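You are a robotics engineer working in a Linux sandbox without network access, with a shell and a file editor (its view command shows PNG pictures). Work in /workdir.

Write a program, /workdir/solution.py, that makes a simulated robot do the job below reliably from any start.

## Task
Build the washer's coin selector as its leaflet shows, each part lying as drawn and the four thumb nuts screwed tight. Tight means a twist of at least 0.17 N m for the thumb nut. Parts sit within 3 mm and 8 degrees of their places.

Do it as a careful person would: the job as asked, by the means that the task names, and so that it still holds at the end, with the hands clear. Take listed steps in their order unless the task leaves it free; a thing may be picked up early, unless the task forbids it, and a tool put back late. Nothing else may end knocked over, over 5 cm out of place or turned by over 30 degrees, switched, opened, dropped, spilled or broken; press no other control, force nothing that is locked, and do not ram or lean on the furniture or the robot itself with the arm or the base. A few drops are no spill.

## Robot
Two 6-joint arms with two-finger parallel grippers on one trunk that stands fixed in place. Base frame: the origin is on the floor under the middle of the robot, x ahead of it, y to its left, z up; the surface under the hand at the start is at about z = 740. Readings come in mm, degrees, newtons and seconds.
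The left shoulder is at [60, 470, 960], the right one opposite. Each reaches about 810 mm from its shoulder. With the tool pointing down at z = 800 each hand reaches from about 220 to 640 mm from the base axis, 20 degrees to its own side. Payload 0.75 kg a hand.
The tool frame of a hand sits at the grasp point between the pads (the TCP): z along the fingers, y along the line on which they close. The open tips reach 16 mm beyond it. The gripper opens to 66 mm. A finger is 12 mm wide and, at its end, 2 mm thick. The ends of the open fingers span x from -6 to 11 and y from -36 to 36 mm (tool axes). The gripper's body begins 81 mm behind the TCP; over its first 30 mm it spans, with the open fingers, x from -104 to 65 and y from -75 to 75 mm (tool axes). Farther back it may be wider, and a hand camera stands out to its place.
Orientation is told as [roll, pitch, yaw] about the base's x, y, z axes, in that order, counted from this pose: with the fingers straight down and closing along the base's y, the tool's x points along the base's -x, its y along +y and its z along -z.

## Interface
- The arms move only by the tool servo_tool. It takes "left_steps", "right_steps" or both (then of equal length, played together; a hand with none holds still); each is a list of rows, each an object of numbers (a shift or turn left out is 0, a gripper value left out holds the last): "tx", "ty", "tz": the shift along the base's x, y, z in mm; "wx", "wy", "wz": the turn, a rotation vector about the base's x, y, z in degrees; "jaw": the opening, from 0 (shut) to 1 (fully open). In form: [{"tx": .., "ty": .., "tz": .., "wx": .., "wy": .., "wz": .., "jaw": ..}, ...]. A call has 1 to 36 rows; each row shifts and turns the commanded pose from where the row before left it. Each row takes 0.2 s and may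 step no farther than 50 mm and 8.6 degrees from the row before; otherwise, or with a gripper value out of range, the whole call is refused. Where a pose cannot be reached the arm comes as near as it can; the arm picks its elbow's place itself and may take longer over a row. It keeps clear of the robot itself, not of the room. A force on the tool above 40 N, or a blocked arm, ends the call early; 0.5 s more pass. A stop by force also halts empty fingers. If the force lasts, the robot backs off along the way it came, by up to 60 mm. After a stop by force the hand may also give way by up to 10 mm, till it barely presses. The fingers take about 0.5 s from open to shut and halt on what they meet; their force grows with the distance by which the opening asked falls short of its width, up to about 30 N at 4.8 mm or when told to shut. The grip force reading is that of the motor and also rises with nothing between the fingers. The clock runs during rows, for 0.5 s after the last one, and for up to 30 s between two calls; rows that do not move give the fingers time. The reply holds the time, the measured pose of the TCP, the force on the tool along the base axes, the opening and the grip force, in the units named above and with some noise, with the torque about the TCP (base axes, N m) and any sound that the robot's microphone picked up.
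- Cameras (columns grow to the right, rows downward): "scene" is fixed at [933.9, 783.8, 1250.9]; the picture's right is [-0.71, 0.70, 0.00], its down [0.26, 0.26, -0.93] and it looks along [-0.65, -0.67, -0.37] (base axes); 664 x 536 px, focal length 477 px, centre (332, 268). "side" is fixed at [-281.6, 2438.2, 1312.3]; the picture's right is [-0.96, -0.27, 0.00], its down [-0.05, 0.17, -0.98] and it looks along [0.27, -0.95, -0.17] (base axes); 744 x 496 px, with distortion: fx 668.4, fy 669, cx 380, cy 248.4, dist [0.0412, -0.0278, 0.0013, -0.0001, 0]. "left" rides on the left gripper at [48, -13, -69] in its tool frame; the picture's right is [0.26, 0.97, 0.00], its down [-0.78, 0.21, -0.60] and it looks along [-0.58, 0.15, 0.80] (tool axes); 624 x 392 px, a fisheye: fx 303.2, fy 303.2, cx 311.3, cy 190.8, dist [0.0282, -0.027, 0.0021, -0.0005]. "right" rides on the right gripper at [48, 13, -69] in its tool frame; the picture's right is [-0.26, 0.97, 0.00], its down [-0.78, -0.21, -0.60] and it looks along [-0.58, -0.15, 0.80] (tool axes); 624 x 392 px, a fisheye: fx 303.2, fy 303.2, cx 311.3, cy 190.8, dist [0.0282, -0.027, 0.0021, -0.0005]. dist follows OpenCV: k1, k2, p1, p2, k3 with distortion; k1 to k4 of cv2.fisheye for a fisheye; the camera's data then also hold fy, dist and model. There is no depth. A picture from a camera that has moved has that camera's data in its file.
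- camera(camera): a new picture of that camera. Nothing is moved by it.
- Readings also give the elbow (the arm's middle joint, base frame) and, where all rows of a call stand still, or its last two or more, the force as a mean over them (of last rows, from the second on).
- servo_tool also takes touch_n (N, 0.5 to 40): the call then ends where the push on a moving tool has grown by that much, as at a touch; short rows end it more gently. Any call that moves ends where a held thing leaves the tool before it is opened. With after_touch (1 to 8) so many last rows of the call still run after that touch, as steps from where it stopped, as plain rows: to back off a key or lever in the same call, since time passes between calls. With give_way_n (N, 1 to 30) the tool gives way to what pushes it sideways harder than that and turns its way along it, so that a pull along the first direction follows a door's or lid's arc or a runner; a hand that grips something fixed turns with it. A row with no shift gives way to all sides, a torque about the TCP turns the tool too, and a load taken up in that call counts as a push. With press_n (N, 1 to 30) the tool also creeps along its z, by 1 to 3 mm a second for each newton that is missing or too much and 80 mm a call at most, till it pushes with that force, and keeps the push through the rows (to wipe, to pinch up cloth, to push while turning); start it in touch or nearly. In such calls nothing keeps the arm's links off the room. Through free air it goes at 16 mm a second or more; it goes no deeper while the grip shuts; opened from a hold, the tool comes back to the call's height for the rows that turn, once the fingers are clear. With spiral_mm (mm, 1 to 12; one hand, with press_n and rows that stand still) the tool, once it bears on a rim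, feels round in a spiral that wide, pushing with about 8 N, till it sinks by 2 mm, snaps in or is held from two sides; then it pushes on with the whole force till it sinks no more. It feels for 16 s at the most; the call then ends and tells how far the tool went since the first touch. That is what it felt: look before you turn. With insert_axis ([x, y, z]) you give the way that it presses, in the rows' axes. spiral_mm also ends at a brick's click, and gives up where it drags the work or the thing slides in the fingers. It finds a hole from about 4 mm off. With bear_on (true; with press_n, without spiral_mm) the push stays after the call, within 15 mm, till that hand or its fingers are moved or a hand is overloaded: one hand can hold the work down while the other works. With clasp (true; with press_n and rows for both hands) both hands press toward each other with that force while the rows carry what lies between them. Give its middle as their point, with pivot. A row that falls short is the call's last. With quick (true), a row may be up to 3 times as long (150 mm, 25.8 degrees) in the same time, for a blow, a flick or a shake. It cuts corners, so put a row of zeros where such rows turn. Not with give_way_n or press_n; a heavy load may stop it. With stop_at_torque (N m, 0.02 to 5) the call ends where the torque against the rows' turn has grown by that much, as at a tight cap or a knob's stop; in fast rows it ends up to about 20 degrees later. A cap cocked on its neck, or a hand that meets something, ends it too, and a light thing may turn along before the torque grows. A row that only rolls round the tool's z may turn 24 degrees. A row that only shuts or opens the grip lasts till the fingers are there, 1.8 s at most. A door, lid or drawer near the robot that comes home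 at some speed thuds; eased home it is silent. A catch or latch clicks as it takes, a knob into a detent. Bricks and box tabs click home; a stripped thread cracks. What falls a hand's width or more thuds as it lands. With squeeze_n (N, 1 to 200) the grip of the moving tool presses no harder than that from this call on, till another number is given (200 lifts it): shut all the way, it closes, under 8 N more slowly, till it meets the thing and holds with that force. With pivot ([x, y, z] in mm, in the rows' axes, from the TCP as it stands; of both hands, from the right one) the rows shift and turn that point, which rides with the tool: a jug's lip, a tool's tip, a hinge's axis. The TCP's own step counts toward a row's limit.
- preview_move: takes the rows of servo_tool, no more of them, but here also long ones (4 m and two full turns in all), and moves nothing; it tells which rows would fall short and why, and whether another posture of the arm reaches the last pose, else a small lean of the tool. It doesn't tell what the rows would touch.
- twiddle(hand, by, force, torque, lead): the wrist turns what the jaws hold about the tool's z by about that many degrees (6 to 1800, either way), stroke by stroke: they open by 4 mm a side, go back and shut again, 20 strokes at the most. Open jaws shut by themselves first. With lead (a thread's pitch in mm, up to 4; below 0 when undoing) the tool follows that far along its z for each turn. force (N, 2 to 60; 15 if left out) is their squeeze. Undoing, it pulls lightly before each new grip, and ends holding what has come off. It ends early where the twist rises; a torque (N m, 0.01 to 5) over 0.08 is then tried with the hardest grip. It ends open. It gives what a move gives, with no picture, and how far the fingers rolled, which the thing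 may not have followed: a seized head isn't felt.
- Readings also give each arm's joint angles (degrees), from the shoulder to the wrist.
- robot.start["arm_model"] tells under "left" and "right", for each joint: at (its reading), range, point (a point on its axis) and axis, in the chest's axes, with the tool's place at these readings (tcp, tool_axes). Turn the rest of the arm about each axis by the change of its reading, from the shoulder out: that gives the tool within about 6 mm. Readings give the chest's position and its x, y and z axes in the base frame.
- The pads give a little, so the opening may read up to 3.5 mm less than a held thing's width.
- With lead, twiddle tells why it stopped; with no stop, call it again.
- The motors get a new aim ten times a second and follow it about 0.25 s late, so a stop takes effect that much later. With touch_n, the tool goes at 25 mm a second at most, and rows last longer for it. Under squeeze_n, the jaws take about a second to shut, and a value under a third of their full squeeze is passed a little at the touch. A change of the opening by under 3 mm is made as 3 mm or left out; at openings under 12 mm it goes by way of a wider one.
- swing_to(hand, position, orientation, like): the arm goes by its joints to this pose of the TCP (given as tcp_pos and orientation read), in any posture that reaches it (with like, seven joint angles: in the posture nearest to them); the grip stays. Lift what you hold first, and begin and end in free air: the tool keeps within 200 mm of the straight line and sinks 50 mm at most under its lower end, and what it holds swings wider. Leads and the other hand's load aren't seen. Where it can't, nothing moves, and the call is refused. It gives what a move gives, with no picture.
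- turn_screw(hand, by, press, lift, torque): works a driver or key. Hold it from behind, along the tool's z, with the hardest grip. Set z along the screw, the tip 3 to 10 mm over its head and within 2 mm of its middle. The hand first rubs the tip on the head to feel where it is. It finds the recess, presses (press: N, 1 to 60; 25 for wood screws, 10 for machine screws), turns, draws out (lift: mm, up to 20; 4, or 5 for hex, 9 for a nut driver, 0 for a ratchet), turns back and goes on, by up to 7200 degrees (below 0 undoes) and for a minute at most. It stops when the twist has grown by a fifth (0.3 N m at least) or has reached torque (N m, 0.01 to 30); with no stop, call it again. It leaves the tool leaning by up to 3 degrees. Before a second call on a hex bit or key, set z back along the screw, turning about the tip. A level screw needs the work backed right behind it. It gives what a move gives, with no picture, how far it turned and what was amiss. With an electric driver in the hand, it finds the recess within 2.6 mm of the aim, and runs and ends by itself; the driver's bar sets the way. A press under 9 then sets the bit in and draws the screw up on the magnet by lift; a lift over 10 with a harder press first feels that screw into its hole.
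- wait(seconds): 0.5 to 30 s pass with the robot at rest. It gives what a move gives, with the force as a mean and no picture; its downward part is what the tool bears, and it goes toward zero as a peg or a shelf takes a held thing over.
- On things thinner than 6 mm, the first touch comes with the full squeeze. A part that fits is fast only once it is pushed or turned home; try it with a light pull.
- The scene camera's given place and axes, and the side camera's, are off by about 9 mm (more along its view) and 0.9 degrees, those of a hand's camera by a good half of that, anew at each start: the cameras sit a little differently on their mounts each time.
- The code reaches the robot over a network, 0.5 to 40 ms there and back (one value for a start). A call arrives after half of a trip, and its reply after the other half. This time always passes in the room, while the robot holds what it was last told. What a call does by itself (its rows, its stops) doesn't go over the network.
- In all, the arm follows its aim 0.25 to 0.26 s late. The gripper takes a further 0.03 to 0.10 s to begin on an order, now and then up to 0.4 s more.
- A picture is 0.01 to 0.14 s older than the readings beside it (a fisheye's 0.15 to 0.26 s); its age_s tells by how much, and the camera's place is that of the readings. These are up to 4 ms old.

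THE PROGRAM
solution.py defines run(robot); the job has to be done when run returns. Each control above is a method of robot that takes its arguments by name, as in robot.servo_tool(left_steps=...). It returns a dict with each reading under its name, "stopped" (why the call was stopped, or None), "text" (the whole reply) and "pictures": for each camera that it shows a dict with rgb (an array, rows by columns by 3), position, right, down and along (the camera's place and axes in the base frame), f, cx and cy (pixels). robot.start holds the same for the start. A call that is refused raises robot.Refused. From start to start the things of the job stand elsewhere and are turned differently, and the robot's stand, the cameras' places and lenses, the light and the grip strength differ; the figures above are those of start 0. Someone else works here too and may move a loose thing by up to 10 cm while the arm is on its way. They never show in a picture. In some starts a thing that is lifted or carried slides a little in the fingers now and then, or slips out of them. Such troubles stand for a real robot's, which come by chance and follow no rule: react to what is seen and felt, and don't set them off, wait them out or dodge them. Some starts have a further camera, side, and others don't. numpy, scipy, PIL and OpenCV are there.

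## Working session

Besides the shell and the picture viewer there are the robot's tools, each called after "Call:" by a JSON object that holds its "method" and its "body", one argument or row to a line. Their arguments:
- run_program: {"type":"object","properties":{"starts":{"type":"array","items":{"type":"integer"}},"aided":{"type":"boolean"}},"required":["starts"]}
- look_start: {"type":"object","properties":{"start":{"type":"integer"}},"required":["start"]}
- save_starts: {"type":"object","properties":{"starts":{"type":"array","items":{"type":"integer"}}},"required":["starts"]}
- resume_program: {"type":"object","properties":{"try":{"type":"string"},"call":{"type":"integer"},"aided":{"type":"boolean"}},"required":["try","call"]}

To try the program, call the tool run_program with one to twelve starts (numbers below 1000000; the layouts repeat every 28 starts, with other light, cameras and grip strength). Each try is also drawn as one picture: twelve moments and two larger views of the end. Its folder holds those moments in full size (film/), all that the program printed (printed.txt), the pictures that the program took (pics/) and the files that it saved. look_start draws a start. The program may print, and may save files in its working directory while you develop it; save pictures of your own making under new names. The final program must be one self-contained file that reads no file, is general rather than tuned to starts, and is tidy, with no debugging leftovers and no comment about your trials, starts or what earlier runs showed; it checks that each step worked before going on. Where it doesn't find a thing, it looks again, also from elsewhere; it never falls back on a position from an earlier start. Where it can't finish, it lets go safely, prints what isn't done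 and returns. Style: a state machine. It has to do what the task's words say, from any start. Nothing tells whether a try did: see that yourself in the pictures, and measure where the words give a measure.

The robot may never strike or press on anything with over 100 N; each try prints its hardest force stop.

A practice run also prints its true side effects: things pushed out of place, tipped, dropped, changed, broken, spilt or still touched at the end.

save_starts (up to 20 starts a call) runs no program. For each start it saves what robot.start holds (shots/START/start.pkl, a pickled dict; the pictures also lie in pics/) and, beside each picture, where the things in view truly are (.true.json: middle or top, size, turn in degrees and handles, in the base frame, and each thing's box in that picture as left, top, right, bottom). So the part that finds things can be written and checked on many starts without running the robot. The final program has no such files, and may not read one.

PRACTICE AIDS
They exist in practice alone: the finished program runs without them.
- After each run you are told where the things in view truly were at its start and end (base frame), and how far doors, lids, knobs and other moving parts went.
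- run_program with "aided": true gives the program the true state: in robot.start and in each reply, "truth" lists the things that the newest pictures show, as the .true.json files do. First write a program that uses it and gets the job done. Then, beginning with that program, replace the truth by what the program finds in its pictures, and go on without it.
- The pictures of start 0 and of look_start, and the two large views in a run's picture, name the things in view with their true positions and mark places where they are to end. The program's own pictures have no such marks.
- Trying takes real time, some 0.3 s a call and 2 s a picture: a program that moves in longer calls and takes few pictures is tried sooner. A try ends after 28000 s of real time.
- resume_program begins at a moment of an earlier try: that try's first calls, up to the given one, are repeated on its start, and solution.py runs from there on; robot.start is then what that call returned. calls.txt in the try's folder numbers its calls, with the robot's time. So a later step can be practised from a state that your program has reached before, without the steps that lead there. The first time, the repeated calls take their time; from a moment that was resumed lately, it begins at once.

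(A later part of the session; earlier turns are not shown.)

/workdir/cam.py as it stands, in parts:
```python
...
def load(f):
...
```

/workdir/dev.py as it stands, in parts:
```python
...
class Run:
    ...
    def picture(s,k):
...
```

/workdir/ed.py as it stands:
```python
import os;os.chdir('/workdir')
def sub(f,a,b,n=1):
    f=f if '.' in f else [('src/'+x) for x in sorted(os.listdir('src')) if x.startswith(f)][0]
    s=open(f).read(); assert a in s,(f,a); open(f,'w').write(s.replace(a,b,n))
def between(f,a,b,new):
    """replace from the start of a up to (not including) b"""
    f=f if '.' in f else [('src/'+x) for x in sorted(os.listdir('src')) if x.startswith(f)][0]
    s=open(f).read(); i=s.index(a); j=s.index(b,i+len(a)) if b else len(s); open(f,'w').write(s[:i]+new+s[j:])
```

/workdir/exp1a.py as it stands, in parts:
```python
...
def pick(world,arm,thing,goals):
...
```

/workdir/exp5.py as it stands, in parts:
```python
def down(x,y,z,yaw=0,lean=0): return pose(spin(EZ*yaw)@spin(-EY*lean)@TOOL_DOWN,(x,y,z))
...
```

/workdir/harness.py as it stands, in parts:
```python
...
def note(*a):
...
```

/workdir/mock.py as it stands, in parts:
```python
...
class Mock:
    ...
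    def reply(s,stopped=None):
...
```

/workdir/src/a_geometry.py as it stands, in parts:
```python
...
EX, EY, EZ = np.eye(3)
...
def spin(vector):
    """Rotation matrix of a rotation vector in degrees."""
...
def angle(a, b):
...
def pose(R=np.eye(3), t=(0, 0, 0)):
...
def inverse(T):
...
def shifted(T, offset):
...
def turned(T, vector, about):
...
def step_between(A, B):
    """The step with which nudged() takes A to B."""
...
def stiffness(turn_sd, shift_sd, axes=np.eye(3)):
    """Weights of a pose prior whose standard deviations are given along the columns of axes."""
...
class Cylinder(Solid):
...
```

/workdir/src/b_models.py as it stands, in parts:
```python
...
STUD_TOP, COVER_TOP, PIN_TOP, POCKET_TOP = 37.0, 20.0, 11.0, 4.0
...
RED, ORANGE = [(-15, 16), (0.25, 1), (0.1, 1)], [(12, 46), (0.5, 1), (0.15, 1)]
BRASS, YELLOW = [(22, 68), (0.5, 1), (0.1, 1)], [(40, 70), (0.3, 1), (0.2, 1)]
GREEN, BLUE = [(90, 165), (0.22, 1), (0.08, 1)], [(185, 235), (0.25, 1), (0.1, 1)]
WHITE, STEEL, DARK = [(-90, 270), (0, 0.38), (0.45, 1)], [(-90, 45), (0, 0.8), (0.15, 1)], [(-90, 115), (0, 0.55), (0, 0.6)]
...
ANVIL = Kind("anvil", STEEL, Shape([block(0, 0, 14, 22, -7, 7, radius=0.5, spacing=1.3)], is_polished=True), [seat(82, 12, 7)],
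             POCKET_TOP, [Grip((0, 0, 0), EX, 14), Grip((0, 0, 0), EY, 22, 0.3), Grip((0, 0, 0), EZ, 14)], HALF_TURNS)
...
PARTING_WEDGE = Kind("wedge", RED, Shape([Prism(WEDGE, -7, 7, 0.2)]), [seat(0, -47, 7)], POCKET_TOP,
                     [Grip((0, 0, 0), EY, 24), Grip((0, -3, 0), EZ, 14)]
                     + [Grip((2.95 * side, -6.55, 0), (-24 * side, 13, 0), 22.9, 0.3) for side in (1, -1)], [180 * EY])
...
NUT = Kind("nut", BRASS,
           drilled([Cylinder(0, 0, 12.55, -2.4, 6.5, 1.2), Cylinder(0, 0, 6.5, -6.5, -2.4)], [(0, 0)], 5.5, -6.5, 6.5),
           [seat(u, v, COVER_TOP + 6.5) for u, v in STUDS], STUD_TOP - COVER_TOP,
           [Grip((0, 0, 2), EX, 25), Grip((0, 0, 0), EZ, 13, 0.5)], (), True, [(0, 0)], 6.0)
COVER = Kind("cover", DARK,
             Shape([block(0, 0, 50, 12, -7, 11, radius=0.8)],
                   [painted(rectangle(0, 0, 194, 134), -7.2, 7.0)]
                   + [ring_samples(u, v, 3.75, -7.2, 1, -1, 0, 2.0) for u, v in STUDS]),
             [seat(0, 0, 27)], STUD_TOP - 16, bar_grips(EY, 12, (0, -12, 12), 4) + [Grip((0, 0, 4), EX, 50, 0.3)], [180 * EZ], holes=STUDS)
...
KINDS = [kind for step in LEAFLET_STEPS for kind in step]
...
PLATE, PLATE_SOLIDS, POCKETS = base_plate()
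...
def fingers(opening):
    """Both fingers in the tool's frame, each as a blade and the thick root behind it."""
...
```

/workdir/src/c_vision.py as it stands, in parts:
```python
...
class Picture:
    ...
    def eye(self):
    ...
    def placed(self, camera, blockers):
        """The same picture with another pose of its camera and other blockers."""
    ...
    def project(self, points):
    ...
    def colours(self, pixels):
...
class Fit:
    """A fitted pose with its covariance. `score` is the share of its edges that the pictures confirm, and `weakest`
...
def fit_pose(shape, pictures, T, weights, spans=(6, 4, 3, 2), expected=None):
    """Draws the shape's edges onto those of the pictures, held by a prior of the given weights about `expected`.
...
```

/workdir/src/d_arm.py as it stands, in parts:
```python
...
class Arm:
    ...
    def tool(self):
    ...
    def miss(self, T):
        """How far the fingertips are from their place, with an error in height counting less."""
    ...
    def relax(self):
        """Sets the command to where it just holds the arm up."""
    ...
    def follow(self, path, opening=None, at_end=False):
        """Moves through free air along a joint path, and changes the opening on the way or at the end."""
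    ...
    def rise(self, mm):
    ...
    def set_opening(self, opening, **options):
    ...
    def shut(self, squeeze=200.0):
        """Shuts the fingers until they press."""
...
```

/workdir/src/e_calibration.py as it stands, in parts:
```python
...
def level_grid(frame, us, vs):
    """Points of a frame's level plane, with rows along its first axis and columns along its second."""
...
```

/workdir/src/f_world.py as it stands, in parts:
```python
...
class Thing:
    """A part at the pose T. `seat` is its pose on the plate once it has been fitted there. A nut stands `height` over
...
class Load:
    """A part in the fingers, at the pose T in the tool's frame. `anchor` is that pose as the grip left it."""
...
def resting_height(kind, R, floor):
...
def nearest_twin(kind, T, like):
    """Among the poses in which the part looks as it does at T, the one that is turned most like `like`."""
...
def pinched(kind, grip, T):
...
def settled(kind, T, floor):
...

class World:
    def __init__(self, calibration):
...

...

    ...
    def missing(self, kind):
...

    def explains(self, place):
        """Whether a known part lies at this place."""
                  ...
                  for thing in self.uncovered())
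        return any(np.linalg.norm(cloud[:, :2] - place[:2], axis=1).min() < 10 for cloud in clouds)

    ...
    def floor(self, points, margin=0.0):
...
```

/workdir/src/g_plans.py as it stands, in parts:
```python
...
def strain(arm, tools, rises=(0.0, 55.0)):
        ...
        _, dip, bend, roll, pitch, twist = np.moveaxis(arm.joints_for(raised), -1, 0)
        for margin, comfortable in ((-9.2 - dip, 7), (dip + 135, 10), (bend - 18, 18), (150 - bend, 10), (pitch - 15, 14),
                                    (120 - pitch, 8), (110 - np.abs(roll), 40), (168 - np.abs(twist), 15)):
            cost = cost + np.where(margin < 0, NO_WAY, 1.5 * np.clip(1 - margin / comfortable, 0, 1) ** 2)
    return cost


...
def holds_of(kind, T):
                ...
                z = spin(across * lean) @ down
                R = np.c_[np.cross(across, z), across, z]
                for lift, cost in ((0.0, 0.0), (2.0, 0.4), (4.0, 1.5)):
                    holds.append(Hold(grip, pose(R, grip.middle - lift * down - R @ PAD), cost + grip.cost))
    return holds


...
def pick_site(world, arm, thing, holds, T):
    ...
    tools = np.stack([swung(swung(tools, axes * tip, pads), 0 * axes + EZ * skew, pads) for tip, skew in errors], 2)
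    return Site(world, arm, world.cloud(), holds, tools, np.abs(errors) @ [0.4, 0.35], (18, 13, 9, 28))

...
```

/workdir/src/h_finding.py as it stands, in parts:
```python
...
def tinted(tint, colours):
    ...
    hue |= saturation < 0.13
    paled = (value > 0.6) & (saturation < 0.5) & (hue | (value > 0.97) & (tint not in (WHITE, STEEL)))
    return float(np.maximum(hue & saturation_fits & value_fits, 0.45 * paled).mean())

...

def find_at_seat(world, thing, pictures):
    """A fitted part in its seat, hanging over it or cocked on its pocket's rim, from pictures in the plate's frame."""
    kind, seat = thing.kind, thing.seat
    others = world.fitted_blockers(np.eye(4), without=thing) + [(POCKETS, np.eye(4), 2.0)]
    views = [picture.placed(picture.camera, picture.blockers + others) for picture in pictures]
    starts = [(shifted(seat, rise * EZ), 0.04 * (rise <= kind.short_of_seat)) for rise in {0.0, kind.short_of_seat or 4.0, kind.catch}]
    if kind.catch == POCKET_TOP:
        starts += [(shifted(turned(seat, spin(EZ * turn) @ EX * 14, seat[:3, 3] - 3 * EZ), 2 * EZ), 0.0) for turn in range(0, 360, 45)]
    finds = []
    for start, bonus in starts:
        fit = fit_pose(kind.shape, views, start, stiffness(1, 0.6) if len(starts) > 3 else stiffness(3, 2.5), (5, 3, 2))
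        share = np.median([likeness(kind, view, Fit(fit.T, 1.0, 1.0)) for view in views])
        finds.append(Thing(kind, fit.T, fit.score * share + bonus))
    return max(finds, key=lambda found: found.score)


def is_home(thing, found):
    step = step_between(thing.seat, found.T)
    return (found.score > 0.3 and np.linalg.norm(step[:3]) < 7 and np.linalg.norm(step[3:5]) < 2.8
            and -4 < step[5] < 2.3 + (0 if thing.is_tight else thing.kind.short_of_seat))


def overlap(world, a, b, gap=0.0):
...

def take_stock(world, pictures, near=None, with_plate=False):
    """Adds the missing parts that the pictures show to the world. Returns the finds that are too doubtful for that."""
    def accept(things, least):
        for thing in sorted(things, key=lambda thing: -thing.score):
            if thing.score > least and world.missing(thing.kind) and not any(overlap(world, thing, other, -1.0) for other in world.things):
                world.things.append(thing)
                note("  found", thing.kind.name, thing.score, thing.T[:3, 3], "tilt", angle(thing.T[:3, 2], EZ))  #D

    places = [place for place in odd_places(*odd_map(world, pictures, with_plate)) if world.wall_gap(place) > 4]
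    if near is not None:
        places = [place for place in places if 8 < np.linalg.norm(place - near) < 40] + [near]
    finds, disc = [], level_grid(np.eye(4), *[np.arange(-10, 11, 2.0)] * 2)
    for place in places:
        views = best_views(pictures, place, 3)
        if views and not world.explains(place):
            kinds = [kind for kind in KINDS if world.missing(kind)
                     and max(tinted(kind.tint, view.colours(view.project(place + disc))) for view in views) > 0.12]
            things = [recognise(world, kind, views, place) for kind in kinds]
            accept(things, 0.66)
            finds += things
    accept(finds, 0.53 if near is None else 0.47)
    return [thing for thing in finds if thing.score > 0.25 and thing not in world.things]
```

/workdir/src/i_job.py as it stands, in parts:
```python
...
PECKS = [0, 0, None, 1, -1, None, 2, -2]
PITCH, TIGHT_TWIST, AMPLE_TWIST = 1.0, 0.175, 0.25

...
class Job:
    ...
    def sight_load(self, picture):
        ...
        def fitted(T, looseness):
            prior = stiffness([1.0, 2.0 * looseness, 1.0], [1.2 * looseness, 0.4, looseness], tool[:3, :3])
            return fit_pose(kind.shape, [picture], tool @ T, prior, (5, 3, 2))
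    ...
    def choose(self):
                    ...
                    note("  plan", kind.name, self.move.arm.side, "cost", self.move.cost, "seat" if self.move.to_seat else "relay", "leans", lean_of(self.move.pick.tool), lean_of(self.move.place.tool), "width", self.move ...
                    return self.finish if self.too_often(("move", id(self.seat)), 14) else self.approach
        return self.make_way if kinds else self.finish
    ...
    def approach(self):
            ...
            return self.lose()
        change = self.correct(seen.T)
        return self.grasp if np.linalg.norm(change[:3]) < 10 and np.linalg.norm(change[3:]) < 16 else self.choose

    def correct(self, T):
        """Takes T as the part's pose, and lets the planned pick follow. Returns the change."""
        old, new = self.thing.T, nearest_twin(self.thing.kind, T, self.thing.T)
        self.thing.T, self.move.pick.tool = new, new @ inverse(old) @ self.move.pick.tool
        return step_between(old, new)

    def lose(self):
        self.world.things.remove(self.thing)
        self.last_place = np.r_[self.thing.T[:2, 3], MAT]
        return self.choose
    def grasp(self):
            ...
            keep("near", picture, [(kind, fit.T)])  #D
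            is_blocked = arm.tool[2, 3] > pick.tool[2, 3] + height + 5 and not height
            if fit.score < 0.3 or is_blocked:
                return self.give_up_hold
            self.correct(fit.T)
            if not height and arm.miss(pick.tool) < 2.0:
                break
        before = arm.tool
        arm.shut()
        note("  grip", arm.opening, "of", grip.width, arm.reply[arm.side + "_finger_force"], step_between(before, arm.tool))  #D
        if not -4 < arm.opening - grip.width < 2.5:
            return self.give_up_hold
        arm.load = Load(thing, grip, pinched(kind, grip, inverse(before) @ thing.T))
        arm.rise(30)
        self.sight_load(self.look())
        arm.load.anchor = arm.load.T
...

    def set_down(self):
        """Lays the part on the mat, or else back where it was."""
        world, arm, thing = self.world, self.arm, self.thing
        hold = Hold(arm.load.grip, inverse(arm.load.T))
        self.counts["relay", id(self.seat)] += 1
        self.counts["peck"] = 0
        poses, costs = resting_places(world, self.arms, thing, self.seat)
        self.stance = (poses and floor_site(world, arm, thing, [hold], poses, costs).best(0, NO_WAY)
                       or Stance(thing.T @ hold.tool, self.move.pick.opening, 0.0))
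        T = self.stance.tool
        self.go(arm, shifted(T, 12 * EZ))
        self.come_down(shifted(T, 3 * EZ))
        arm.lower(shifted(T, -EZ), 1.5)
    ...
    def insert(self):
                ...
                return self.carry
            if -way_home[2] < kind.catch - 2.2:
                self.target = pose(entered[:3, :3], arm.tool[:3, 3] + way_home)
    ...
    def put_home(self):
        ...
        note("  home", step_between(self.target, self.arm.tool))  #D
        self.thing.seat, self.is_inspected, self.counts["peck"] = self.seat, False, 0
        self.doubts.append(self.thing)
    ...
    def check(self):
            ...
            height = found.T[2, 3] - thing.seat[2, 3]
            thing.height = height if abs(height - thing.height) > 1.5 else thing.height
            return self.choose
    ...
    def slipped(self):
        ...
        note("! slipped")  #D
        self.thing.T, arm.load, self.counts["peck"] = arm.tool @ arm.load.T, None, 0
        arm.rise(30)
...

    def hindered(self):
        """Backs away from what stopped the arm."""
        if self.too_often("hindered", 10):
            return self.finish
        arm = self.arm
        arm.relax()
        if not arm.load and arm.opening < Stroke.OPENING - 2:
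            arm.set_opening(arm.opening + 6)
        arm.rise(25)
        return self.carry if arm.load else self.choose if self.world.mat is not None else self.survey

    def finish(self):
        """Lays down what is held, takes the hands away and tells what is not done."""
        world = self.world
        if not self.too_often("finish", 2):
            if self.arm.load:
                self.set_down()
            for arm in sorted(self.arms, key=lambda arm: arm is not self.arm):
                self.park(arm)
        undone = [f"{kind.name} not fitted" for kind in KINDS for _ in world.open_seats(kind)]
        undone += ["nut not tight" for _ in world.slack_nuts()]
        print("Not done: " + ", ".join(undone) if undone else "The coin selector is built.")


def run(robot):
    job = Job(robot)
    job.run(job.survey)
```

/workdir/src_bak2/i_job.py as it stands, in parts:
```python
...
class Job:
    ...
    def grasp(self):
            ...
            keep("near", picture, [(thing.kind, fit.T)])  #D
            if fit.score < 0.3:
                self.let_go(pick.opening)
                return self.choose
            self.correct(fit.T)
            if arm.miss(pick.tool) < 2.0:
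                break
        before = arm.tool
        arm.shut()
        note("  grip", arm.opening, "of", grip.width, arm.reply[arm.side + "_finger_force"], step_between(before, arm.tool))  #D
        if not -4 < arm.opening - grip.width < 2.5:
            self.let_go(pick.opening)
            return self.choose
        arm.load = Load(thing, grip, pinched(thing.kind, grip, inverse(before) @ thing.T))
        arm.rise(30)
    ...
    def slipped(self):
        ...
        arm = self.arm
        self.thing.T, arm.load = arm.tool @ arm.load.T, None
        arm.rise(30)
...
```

```bash
cd /workdir && python3 - <<'EOF'
from ed import *
sub('b','Cylinder(0, 0, 12.55, -2.4, 6.5, 1.2), Cylinder(0, 0, 6.5, -6.5, -2.4)], [(0, 0)], 5.5,','Cylinder(0, 0, 12.85, -2.4, 6.5, 1.2), Cylinder(0, 0, 6.5, -6.5, -2.4)], [(0, 0)], 6.0,')
between('h','def find_at_seat','def is_home','''def find_at_seat(world, thing, pictures):
    """A fitted part, from pictures that are told in the plate's frame: in its seat, hanging over it, cocked on its
    pocket's rim or upside down."""
    kind, seat = thing.kind, thing.seat
    others = world.fitted_blockers(np.eye(4), without=thing) + [(POCKETS, np.eye(4), 2.0)]
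    views = [picture.placed(picture.camera, picture.blockers + others) for picture in pictures]
    rises = {0.0, kind.short_of_seat or 4.0, kind.catch}
    starts, prior = [(shifted(seat, rise * EZ), 0.04 * (rise <= kind.short_of_seat)) for rise in rises], stiffness(3, 2.5)
    if kind.catch == POCKET_TOP:
        cocked = (turned(seat, spin(EZ * turn) @ EX * 14, seat[:3, 3] - 3 * EZ) for turn in range(0, 360, 45))
        starts, prior = starts + [(shifted(T, 2 * EZ), 0.0) for T in cocked], stiffness(1, 0.6)
    if kind is NUT:
        starts += [(T @ pose(spin(180 * EX)), 0.0) for T, _ in starts]
    finds = []
    for start, bonus in starts:
        fit = fit_pose(kind.shape, views, start, prior, (5, 3, 2))
        share = np.median([likeness(kind, view, Fit(fit.T, 1.0, 1.0)) for view in views])
        finds.append(Thing(kind, fit.T, fit.score * share + bonus))
    return max(finds, key=lambda found: found.score)


''')
sub('f','class World:','''def levelled(kind, T):
    """T, with its tilt set right if the part lies nearly as it would on a level floor."""
    rest = settled(kind, T, 0.0)
    return pose(rest[:3, :3], T[:3, 3]) if np.linalg.norm(step_between(T, rest)[:3]) < 4.5 else T


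class World:''')
# plans
sub('g','''        for margin, comfortable in ((-9.2 - dip, 7), (dip + 135, 10), (bend - 18, 18), (150 - bend, 10), (pitch - 15, 14),
                                    (120 - pitch, 8), (110 - np.abs(roll), 40), (168 - np.abs(twist), 15)):
''','''        cost = cost + np.clip((30 - bend) / 6, 0, 2) ** 2
        for margin, comfortable in ((-9.2 - dip, 7), (dip + 135, 10), (bend - 18, 18), (150 - bend, 10), (pitch - 15, 14),
                                    (120 - pitch, 8), (110 - np.abs(roll), 40), (168 - np.abs(twist), 15)):
''')
sub('g','''                R = np.c_[np.cross(across, z), across, z]
                for lift, cost in ((0.0, 0.0), (2.0, 0.4), (4.0, 1.5)):
                    holds.append(Hold(grip, pose(R, grip.middle - lift * down - R @ PAD), cost + grip.cost))''','''                R, middle = np.c_[np.cross(across, z), across, z], grip.middle + 3 * (z - down * (z @ down))
                for lift, cost in ((0.0, 0.0), (2.0, 0.4), (4.0, 1.5)):
                    holds.append(Hold(grip, pose(R, middle - lift * down - R @ PAD), cost + grip.cost))''')
sub('g','''    return Site(world, arm, world.cloud(), holds, tools, np.abs(errors) @ [0.4, 0.35], (18, 13, 9, 28))''','''    costs = np.abs(errors) @ [0.4, 1.2 if thing.kind is PARTING_WEDGE else 0.35]
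    return Site(world, arm, world.cloud(), holds, tools, costs, (18, 13, 9, 28))''')
# job
sub('i','[1.2 * looseness, 0.4, looseness]','[1.2 * looseness, 0.15, looseness]')
sub('i','''return self.finish if self.too_often(("move", id(self.seat)), 14) else self.approach''','''return self.finish if self.too_often(("approach", id(self.seat)), 30) else self.approach''')
between('i','        change = self.correct(seen.T)','    def lose','''        change = self.correct(seen.T)
        is_as_planned = np.linalg.norm(change[:3]) < 10 and np.linalg.norm(change[3:]) < 16
        return self.grasp if is_as_planned and strain(self.arm, pick.tool) < NO_WAY else self.choose

    def correct(self, T):
        """Takes T as the part's pose, and lets the planned pick follow. Returns the change."""
        kind, old = self.thing.kind, self.thing.T
        new = nearest_twin(kind, levelled(kind, T), old)
        self.thing.T, self.move.pick.tool = new, new @ inverse(old) @ self.move.pick.tool
        return step_between(old, new)

''')
sub('i','''            is_blocked = arm.tool[2, 3] > pick.tool[2, 3] + height + 5 and not height
            if fit.score < 0.3 or is_blocked:
                return self.give_up_hold
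            self.correct(fit.T)
            if not height and arm.miss(pick.tool) < 2.0:
                break
        before = arm.tool
        arm.shut()
''','''            if fit.score < 0.3:
                return self.give_up_hold
            self.correct(fit.T)
            if not height and arm.miss(pick.tool) < 2.0:
                break
        if arm.miss(pick.tool) > 4.0 or arm.tool[2, 3] > pick.tool[2, 3] + 5:
            return self.give_up_hold
        before = arm.tool
        arm.shut(GENTLE_SQUEEZE)
        note("  gentle", arm.opening, arm.reply[arm.side + "_finger_force"], step_between(before, arm.tool))  #D
        if arm.opening > grip.width - 4:
            arm.shut()
''')
sub('i','PITCH, TIGHT_TWIST','GENTLE_SQUEEZE = 7.0\nPITCH, TIGHT_TWIST')
sub('i','''        arm.load = Load(thing, grip, pinched(kind, grip, inverse(before) @ thing.T))
''','''        arm.load = Load(thing, grip, pinched(kind, grip, inverse(before) @ thing.T))
        self.counts["peck"] = self.counts["balked"] = self.counts["lay"] = 0
''')
between('i','    def set_down','        T = self.stance.tool','''    def set_down(self):
        """Lays the part on the mat; failing that, back where it was; failing that, below the fingers."""
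        world, arm, thing = self.world, self.arm, self.thing
        hold, part = Hold(arm.load.grip, inverse(arm.load.T)), arm.tool @ arm.load.T
        self.counts["relay", id(self.seat)] += 1
        self.stance = None
        if not self.too_often("lay", 1):
            poses, costs = resting_places(world, self.arms, thing, self.seat)
            self.stance = poses and floor_site(world, arm, thing, [hold], poses, costs).best(0, NO_WAY)
        below = pose(part[:3, :3], [*part[:2, 3], resting_height(thing.kind, part[:3, :3], float(world.floor(part[:3, 3])))])
        self.stance = self.stance or Stance((thing.T if self.counts["lay"] < 3 else below) @ hold.tool, hold.grip.width + 8, 0.0)
''')
sub('i','if -way_home[2] < kind.catch - 2.2:','if -way_home[2] < kind.catch - 2.2 and np.linalg.norm(way_home[:2]) < 3.2:')
sub('i','''self.thing.seat, self.is_inspected, self.counts["peck"] = self.seat, False, 0''','''self.thing.seat, self.is_inspected = self.seat, False''')
sub('i','abs(height - thing.height) > 1.5','abs(height - thing.height) > 3.5')
sub('i','''self.thing.T, arm.load, self.counts["peck"] = arm.tool @ arm.load.T, None, 0''','''self.thing.T, arm.load = arm.tool @ arm.load.T, None''')
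between('i','    def hindered','        undone = [','''    def hindered(self):
        """Backs away from what stopped the arm, and goes on in another way if that was not the first time."""
        arm = self.arm
        if self.too_often("hindered", 25):
            return self.finish
        arm.relax()
        if not arm.load and arm.opening < Stroke.OPENING - 2:
            arm.set_opening(arm.opening + 6)
        arm.rise(25)
        if self.counts["hindered"] > 18 or self.counts["finish"]:
            return self.finish
        if self.move:
            self.thing.failed_holds.append(self.move.hold)
        if arm.load:
            return self.set_down if self.too_often("balked", 1) else self.carry
        return self.survey if self.world.mat is None else self.choose

    def finish(self):
        """Lays down what is held, takes the hands away and tells what is not done."""
        world = self.world
        if not self.too_often("finish", 5):
            if self.arm and self.arm.load:
                self.set_down()
            for arm in sorted(self.arms, key=lambda arm: arm is not self.arm):
                self.park(arm)
''')
EOF
cat t30.out; ps aux | grep t30 | head -3
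```

```text
(no output)
```

```bash
cd /workdir && tail -qn1 runs/030_*/printed.txt; sleep 420; cat t30.out
```

```text
MB 379 calls 1490 real 4553 cpu 147
MB 370 calls 478 real 1209 cpu 59
MB 347 calls 444 real 938 cpu 60
MB 488 calls 1094 real 2330 cpu 143
MB 611 calls 350 real 841 cpu 51
MB 373 calls 1392 real 4265 cpu 86
MB 305 calls 482 real 1370 cpu 106
MB 379 calls 1360 real 3952 cpu 105

real	9m14.131s
user	15m6.478s
sys	0m1.272s
```

```bash
cd /workdir && cat > t40.py <<'EOF'
import pickle,numpy as np,collections
R=pickle.load(open('conf.pkl','rb'))
np.set_printoptions(precision=2,suppress=True,linewidth=200)
tru=collections.defaultdict(dict);fal=collections.defaultdict(list)
for d,k,s,T,place,near,dist,tilt in R:
    if k==near and dist<(25 if k=='cover' else 14): key=(d,tuple((T[:2,3]/25).round()));tru[k][key]=max(tru[k].get(key,0),s)
    elif not(k=='nut' and dist>25 and s>.6): fal[k].append((round(s,2),d[2:].replace('start',''),near if dist<(110 if near=='cover' else 30) else '-'))
for k in tru: print(k,'true low',np.sort(list(tru[k].values()))[:8],'med %.2f'%np.median(list(tru[k].values())),'\n      false',[(float(a),b,c) for a,b,c in sorted(fal[k])[::-1][:9]])
EOF
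python3 t40.py
```

```text
short ramp true low [0.53 0.64 0.68 0.72 0.73 0.75 0.75 0.75] med 0.78 
      false [(0.6, '7_0', 'long ramp'), (0.54, '8_10', 'long ramp'), (0.54, '7_18', 'long ramp'), (0.54, '0_12', 'long ramp'), (0.53, '7_22', 'long ramp'), (0.51, '8_6', 'long ramp'), (0.51, '0_2', 'long ramp'), (0.49, '7_18', 'long ramp'), (0.49, '0_14', 'long ramp')]
wedge true low [0.68 0.7  0.72 0.73 0.73 0.74 0.74 0.75] med 0.75 
      false [(0.51, '7_22', 'anvil'), (0.49, '0_21', 'anvil'), (0.4, '0_1', '-'), (0.38, '0_12', '-'), (0.36, '7_18', '-'), (0.34, '0_12', 'switch'), (0.33, '0_24', 'switch'), (0.32, '0_4', '-'), (0.32, '0_14', '-')]
nut true low [0.61 0.62 0.64 0.73 0.73 0.74 0.74 0.75] med 0.79 
      false [(0.5, '0_1', '-'), (0.48, '7_0', '-'), (0.45, '8_6', '-'), (0.42, '0_24', '-'), (0.41, '0_17', 'spacer'), (0.37, '8_27', 'spacer'), (0.37, '0_4', 'spacer'), (0.37, '0_21', 'anvil'), (0.35, '8_16', 'long ramp')]
long ramp true low [0.67 0.7  0.71 0.74 0.75 0.75 0.76 0.76] med 0.77 
      false [(0.74, '8_6', 'short ramp'), (0.65, '7_22', 'short ramp'), (0.61, '0_24', 'short ramp'), (0.59, '0_13', 'short ramp'), (0.59, '0_12', 'short ramp'), (0.58, '0_4', 'short ramp'), (0.55, '8_6', 'short ramp'), (0.55, '0_2', 'short ramp'), (0.52, '8_19', 'short ramp')]
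spacer true low [0.34 0.42 0.54 0.59 0.61 0.65 0.65 0.66] med 0.80 
      false [(0.46, '0_14', '-'), (0.45, '7_18', '-'), (0.44, '0_14', '-'), (0.43, '8_10', '-'), (0.42, '0_21', 'anvil'), (0.41, '7_22', 'anvil'), (0.4, '0_17', 'anvil'), (0.4, '0_1', '-'), (0.38, '8_10', 'anvil')]
switch true low [0.53 0.61 0.62 0.65 0.67 0.67 0.7  0.7 ] med 0.71 
      false [(0.46, '0_21', 'anvil'), (0.46, '0_14', '-'), (0.44, '8_6', '-'), (0.43, '7_22', 'anvil'), (0.43, '0_17', 'spacer'), (0.42, '0_14', '-'), (0.41, '0_17', 'switch'), (0.4, '8_6', '-'), (0.4, '7_18', '-')]
cradle true low [0.61 0.65 0.66 0.67 0.67 0.68 0.69 0.7 ] med 0.71 
      false [(0.37, '0_1', '-'), (0.36, '0_21', 'anvil'), (0.35, '7_22', 'anvil'), (0.31, '0_14', '-'), (0.3, '8_10', 'anvil'), (0.3, '0_13', '-'), (0.29, '0_24', 'roller'), (0.28, '0_2', 'lever'), (0.28, '0_13', 'switch')]
anvil true low [0.73 0.73 0.76 0.77 0.79 0.83 0.83 0.84] med 0.84 
      false [(0.64, '0_24', 'switch'), (0.63, '7_0', 'switch'), (0.63, '0_24', 'switch'), (0.62, '8_6', 'switch'), (0.62, '0_2', 'switch'), (0.62, '0_12', 'switch'), (0.61, '0_24', 'cover'), (0.6, '7_22', 'cover'), (0.6, '7_22', '-')]
magnet true low [0.54 0.63 0.63 0.65 0.67 0.68 0.68 0.71] med 0.74 
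      false [(0.65, '8_10', 'roller'), (0.65, '7_18', 'roller'), (0.64, '8_19', 'roller'), (0.63, '8_6', 'roller'), (0.61, '7_0', 'roller'), (0.6, '7_9', 'roller'), (0.59, '0_12', 'roller'), (0.57, '0_14', 'roller'), (0.57, '0_1', 'roller')]
cover true low [0.28 0.31 0.34 0.35 0.42 0.46 0.54 0.54] med 0.61 
      false [(0.33, '0_17', 'short ramp'), (0.32, '8_19', '-'), (0.32, '7_9', 'switch'), (0.32, '0_5', 'long ramp'), (0.32, '0_17', 'long ramp'), (0.3, '7_18', 'switch'), (0.3, '7_0', 'anvil'), (0.3, '0_5', 'short ramp'), (0.3, '0_4', 'short ramp')]
roller true low [0.56 0.75 0.76 0.77 0.78 0.78 0.8  0.82] med 0.82 
      false [(0.62, '0_21', 'anvil'), (0.61, '7_22', 'anvil'), (0.58, '0_14', 'magnet'), (0.56, '0_21', 'switch'), (0.55, '0_24', 'magnet'), (0.55, '0_21', 'magnet'), (0.53, '0_24', 'cradle'), (0.52, '0_1', 'magnet'), (0.51, '8_10', 'magnet')]
lever true low [0.49 0.54 0.63 0.65 0.66 0.66 0.66 0.66] med 0.67 
      false [(0.43, '0_4', 'spacer'), (0.41, '8_27', '-'), (0.4, '7_0', 'roller'), (0.4, '0_4', 'spacer'), (0.4, '0_4', '-'), (0.39, '8_16', 'spacer'), (0.39, '7_18', 'spacer'), (0.39, '0_14', 'spacer'), (0.38, '8_19', 'roller')]
```

```bash
cd /workdir && python3 - <<'EOF'
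from ed import *
sub('h','''    paled = (value > 0.6) & (saturation < 0.5) & (hue | (value > 0.97) & (tint not in (WHITE, STEEL)))
''','''    paled = (value > 0.6) & (saturation < 0.5) & (hue & (value < 0.85) if tint in (DARK, WHITE, STEEL) else hue | (value > 0.97))
''')
sub('b','[(40, 70), (0.3, 1), (0.2, 1)]','[(37, 70), (0.3, 1), (0.2, 1)]')
sub('f','''    def explains(self, place):''','''    def explains(self, place, within=10.0):''')
sub('f','axis=1).min() < 10 for cloud','axis=1).min() < within for cloud')
between('h','def take_stock',None,'''def take_stock(world, pictures, near=None, with_plate=False):
    """Adds the missing parts that the pictures show to the world. Returns the finds that are too doubtful for that."""
    def accept(things, least):
        for thing in sorted(things, key=lambda thing: -thing.score):
            if (thing.score > least and world.missing(thing.kind) and not world.explains(thing.T[:3, 3], 5)
                    and not any(overlap(world, thing, other, -1.0) for other in world.things)):
                world.things.append(thing)
                note("  found", thing.kind.name, thing.score, thing.T[:3, 3], "tilt", angle(thing.T[:3, 2], EZ))  #D

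    places = [place for place in odd_places(*odd_map(world, pictures, with_plate)) if world.wall_gap(place) > 4]
    if near is not None:
        places = [place for place in places if 8 < np.linalg.norm(place - near) < 40] + [near]
    finds, disc = [], level_grid(np.eye(4), *[np.arange(-10, 11, 2.0)] * 2)
    for place in places:
        views = best_views(pictures, place, 3)
        if views and not world.explains(place):
            kinds = [kind for kind in KINDS if world.missing(kind)
                     and max(tinted(kind.tint, view.colours(view.project(place + disc))) for view in views) > 0.12]
            things = [recognise(world, kind, views, place) for kind in kinds]
            for thing in things:
                thing.score += ALLOWANCES.get(thing.kind, 0.0)
            accept(things, 0.72)
            finds += things
    note("  finds", *[f"{t.kind.name} {t.score:.2f} {t.T[:2, 3].round()};" for t in sorted(finds, key=lambda t: -t.score) if t not in world.things][:8])  #D
    accept(finds, 0.6 if near is None else 0.45)
    return [thing for thing in finds if thing.score > 0.25 and thing not in world.things]
''')
sub('h','def take_stock','''# The anvil's plain outline is matched by many things, and the clear cover's faint one is never matched well.
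ALLOWANCES = {ANVIL: -0.08, COVER: 0.08}


def take_stock''')
EOF
time python3 t14.py 017_start0 017_start22 017_start9 020_start13 020_start5 028_start27 028_start6 030 && python3 t8.py
```

```text
017_start0: 18 odd 51 23s MISSING [] 
017_start22: 17 odd 50 23s MISSING ['lever'] 
017_start9: 17 odd 39 21s MISSING ['roller'] 
020_start13: 18 odd 45 29s MISSING [] 
020_start5: 17 odd 64 33s MISSING ['spacer'] 
028_start27: 17 odd 39 22s MISSING ['magnet'] 
028_start6: 18 odd 48 18s MISSING [] 
030_start1: 18 odd 50 25s MISSING [] 
030_start12: 18 odd 32 17s MISSING [] 
030_start14: 16 odd 51 25s MISSING ['lever', 'spacer'] 
030_start17: 16 odd 47 26s MISSING ['switch', 'spacer'] 
030_start2: 18 odd 39 17s MISSING [] 
030_start21: 18 odd 32 24s MISSING [] 
030_start24: 17 odd 35 27s MISSING ['anvil'] 
030_start4: 17 odd 68 27s MISSING ['spacer'] 
0 (5s): 
1 (11s): cradle r27(20,10,w36)>[ 355 -230]s12T90 r23(30,48,w36)>[ 435 -410]s12T0 r1(10,10,w36)
2 (18s): wedge r38(32,52,w14)>[335   9]s38T0 l2(0,0,w24)
3 (7s): 
4 (11s): long ramp l16(32,30,w12)
5 (14s): 
6 (14s): 
7 (28s): wedge NONE
8 (12s): long ramp l25(32,30,w12)
9 (13s): roller r15(25,41,w18)>[ 335 -100]s24T180 l2(20,20,w18)
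10 (8s): long ramp r12(28,25,w12)
11 (15s): cradle l27(35,59,w14)>[345 170]s31T0 l1(0,0,w25)
12 (10s): long ramp l21(25,27,w12)>[345 120]s12T0 l1(10,10,w12) | wedge l29(42,42,w22.9)>[365  10]s24T0 l2(0,0,w24)
13 (4s): 
14 (12s): lever r29(25,41,w58)>[355  60]s24T180 l2(5,5,w8) | spacer l15(45,33,w14)>[405 320]s12T180 l2(20,20,w14)
15 (13s): ASIDE nut [587.  19.] 6
16 (12s): 
17 (13s): long ramp r13(35,35,w12) | magnet l19(45,45,w16) | switch r23(26,14,w30)>[ 445 -340]s12T90 r19(31,36,w30)>[ 445 -340]s24T0 r1(10,10,w16) | lever r30(0,0,w8)>[ 435 -120]s0T0 l10(35,35,w8)
18 (9s): long ramp r26(30,18,w12)>[ 395 -120]s12T0 l15(35,35,w12) | wedge l13(40,40,w22.9)
19 (4s): 
20 (5s): 
21 (7s): long ramp r36(35,35,w12)>[335 -90]s12T0 r2(20,20,w12)
22 (12s): wedge r12(40,40,w22.9) | lever r30(25,41,w58)>[ 415 -340]s24T180 r2(5,5,w8)
23 (10s): wedge r22(28,13,w24)>[305   0]s12T0 l2(0,0,w24)
24 (10s): ASIDE nut [580.  18.] 6
25 (6s): 
26 (9s): 
27 (3s): 
real	3m9.333s
user	6m2.618s
sys	0m0.833s
```

```bash
cd /workdir && ls && wc -l src/*.py && cat x.py
```

```text
Vs.pkl
Vs2.pkl
Vs3.pkl
an1.py
an2.py
an3.py
an4.py
an5.py
an6.py
an7.py
an8.py
an9.py
ba2.py
ba_finger.py
ba_parts.py
ba_plate.py
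ba_plate2.py
base_exp.py
build.py
cam.py
conf.pkl
dev.py
dg.py
downs.pkl
ed.py
exp1.py
exp1a.py
exp2.py
exp3.py
exp4.py
exp5.py
exp6.py
exp7.py
harness.py
kin.py
lib0.py
mock.py
old_d_arm.py
pics
places.pkl
q.py
rec.pkl
runs
shots
show.sh
solution.py
src
src_bak1
src_bak2
src_bak3
start0
sv.py
t1.py
t10.py
t11.py
t12.py
t13.py
t14.py
t15.py
t16.py
t17.py
t18.py
t19.py
t2.py
t20.py
t21.py
t22.py
t23.py
t24.py
t25.py
t26.py
t27.py
t28.py
t29.py
t3.py
t30.out
t30.py
t31.py
t32.py
t33.py
t34.py
t35.py
t36.py
t37.py
t38.pkl
t38.py
t39.py
t4.py
t40.py
t5.py
t6.py
t7.py
t8.py
t9.py
tints.pkl
tr.py
truth_tab.py
vk.py
vq.py
vw.py
vz.py
x.py
   252 src/a_geometry.py
   184 src/b_models.py
   182 src/c_vision.py
   295 src/d_arm.py
   119 src/e_calibration.py
   201 src/f_world.py
   344 src/g_plans.py
   272 src/h_finding.py
   596 src/i_job.py
  2445 total
LIMIT=1900
```

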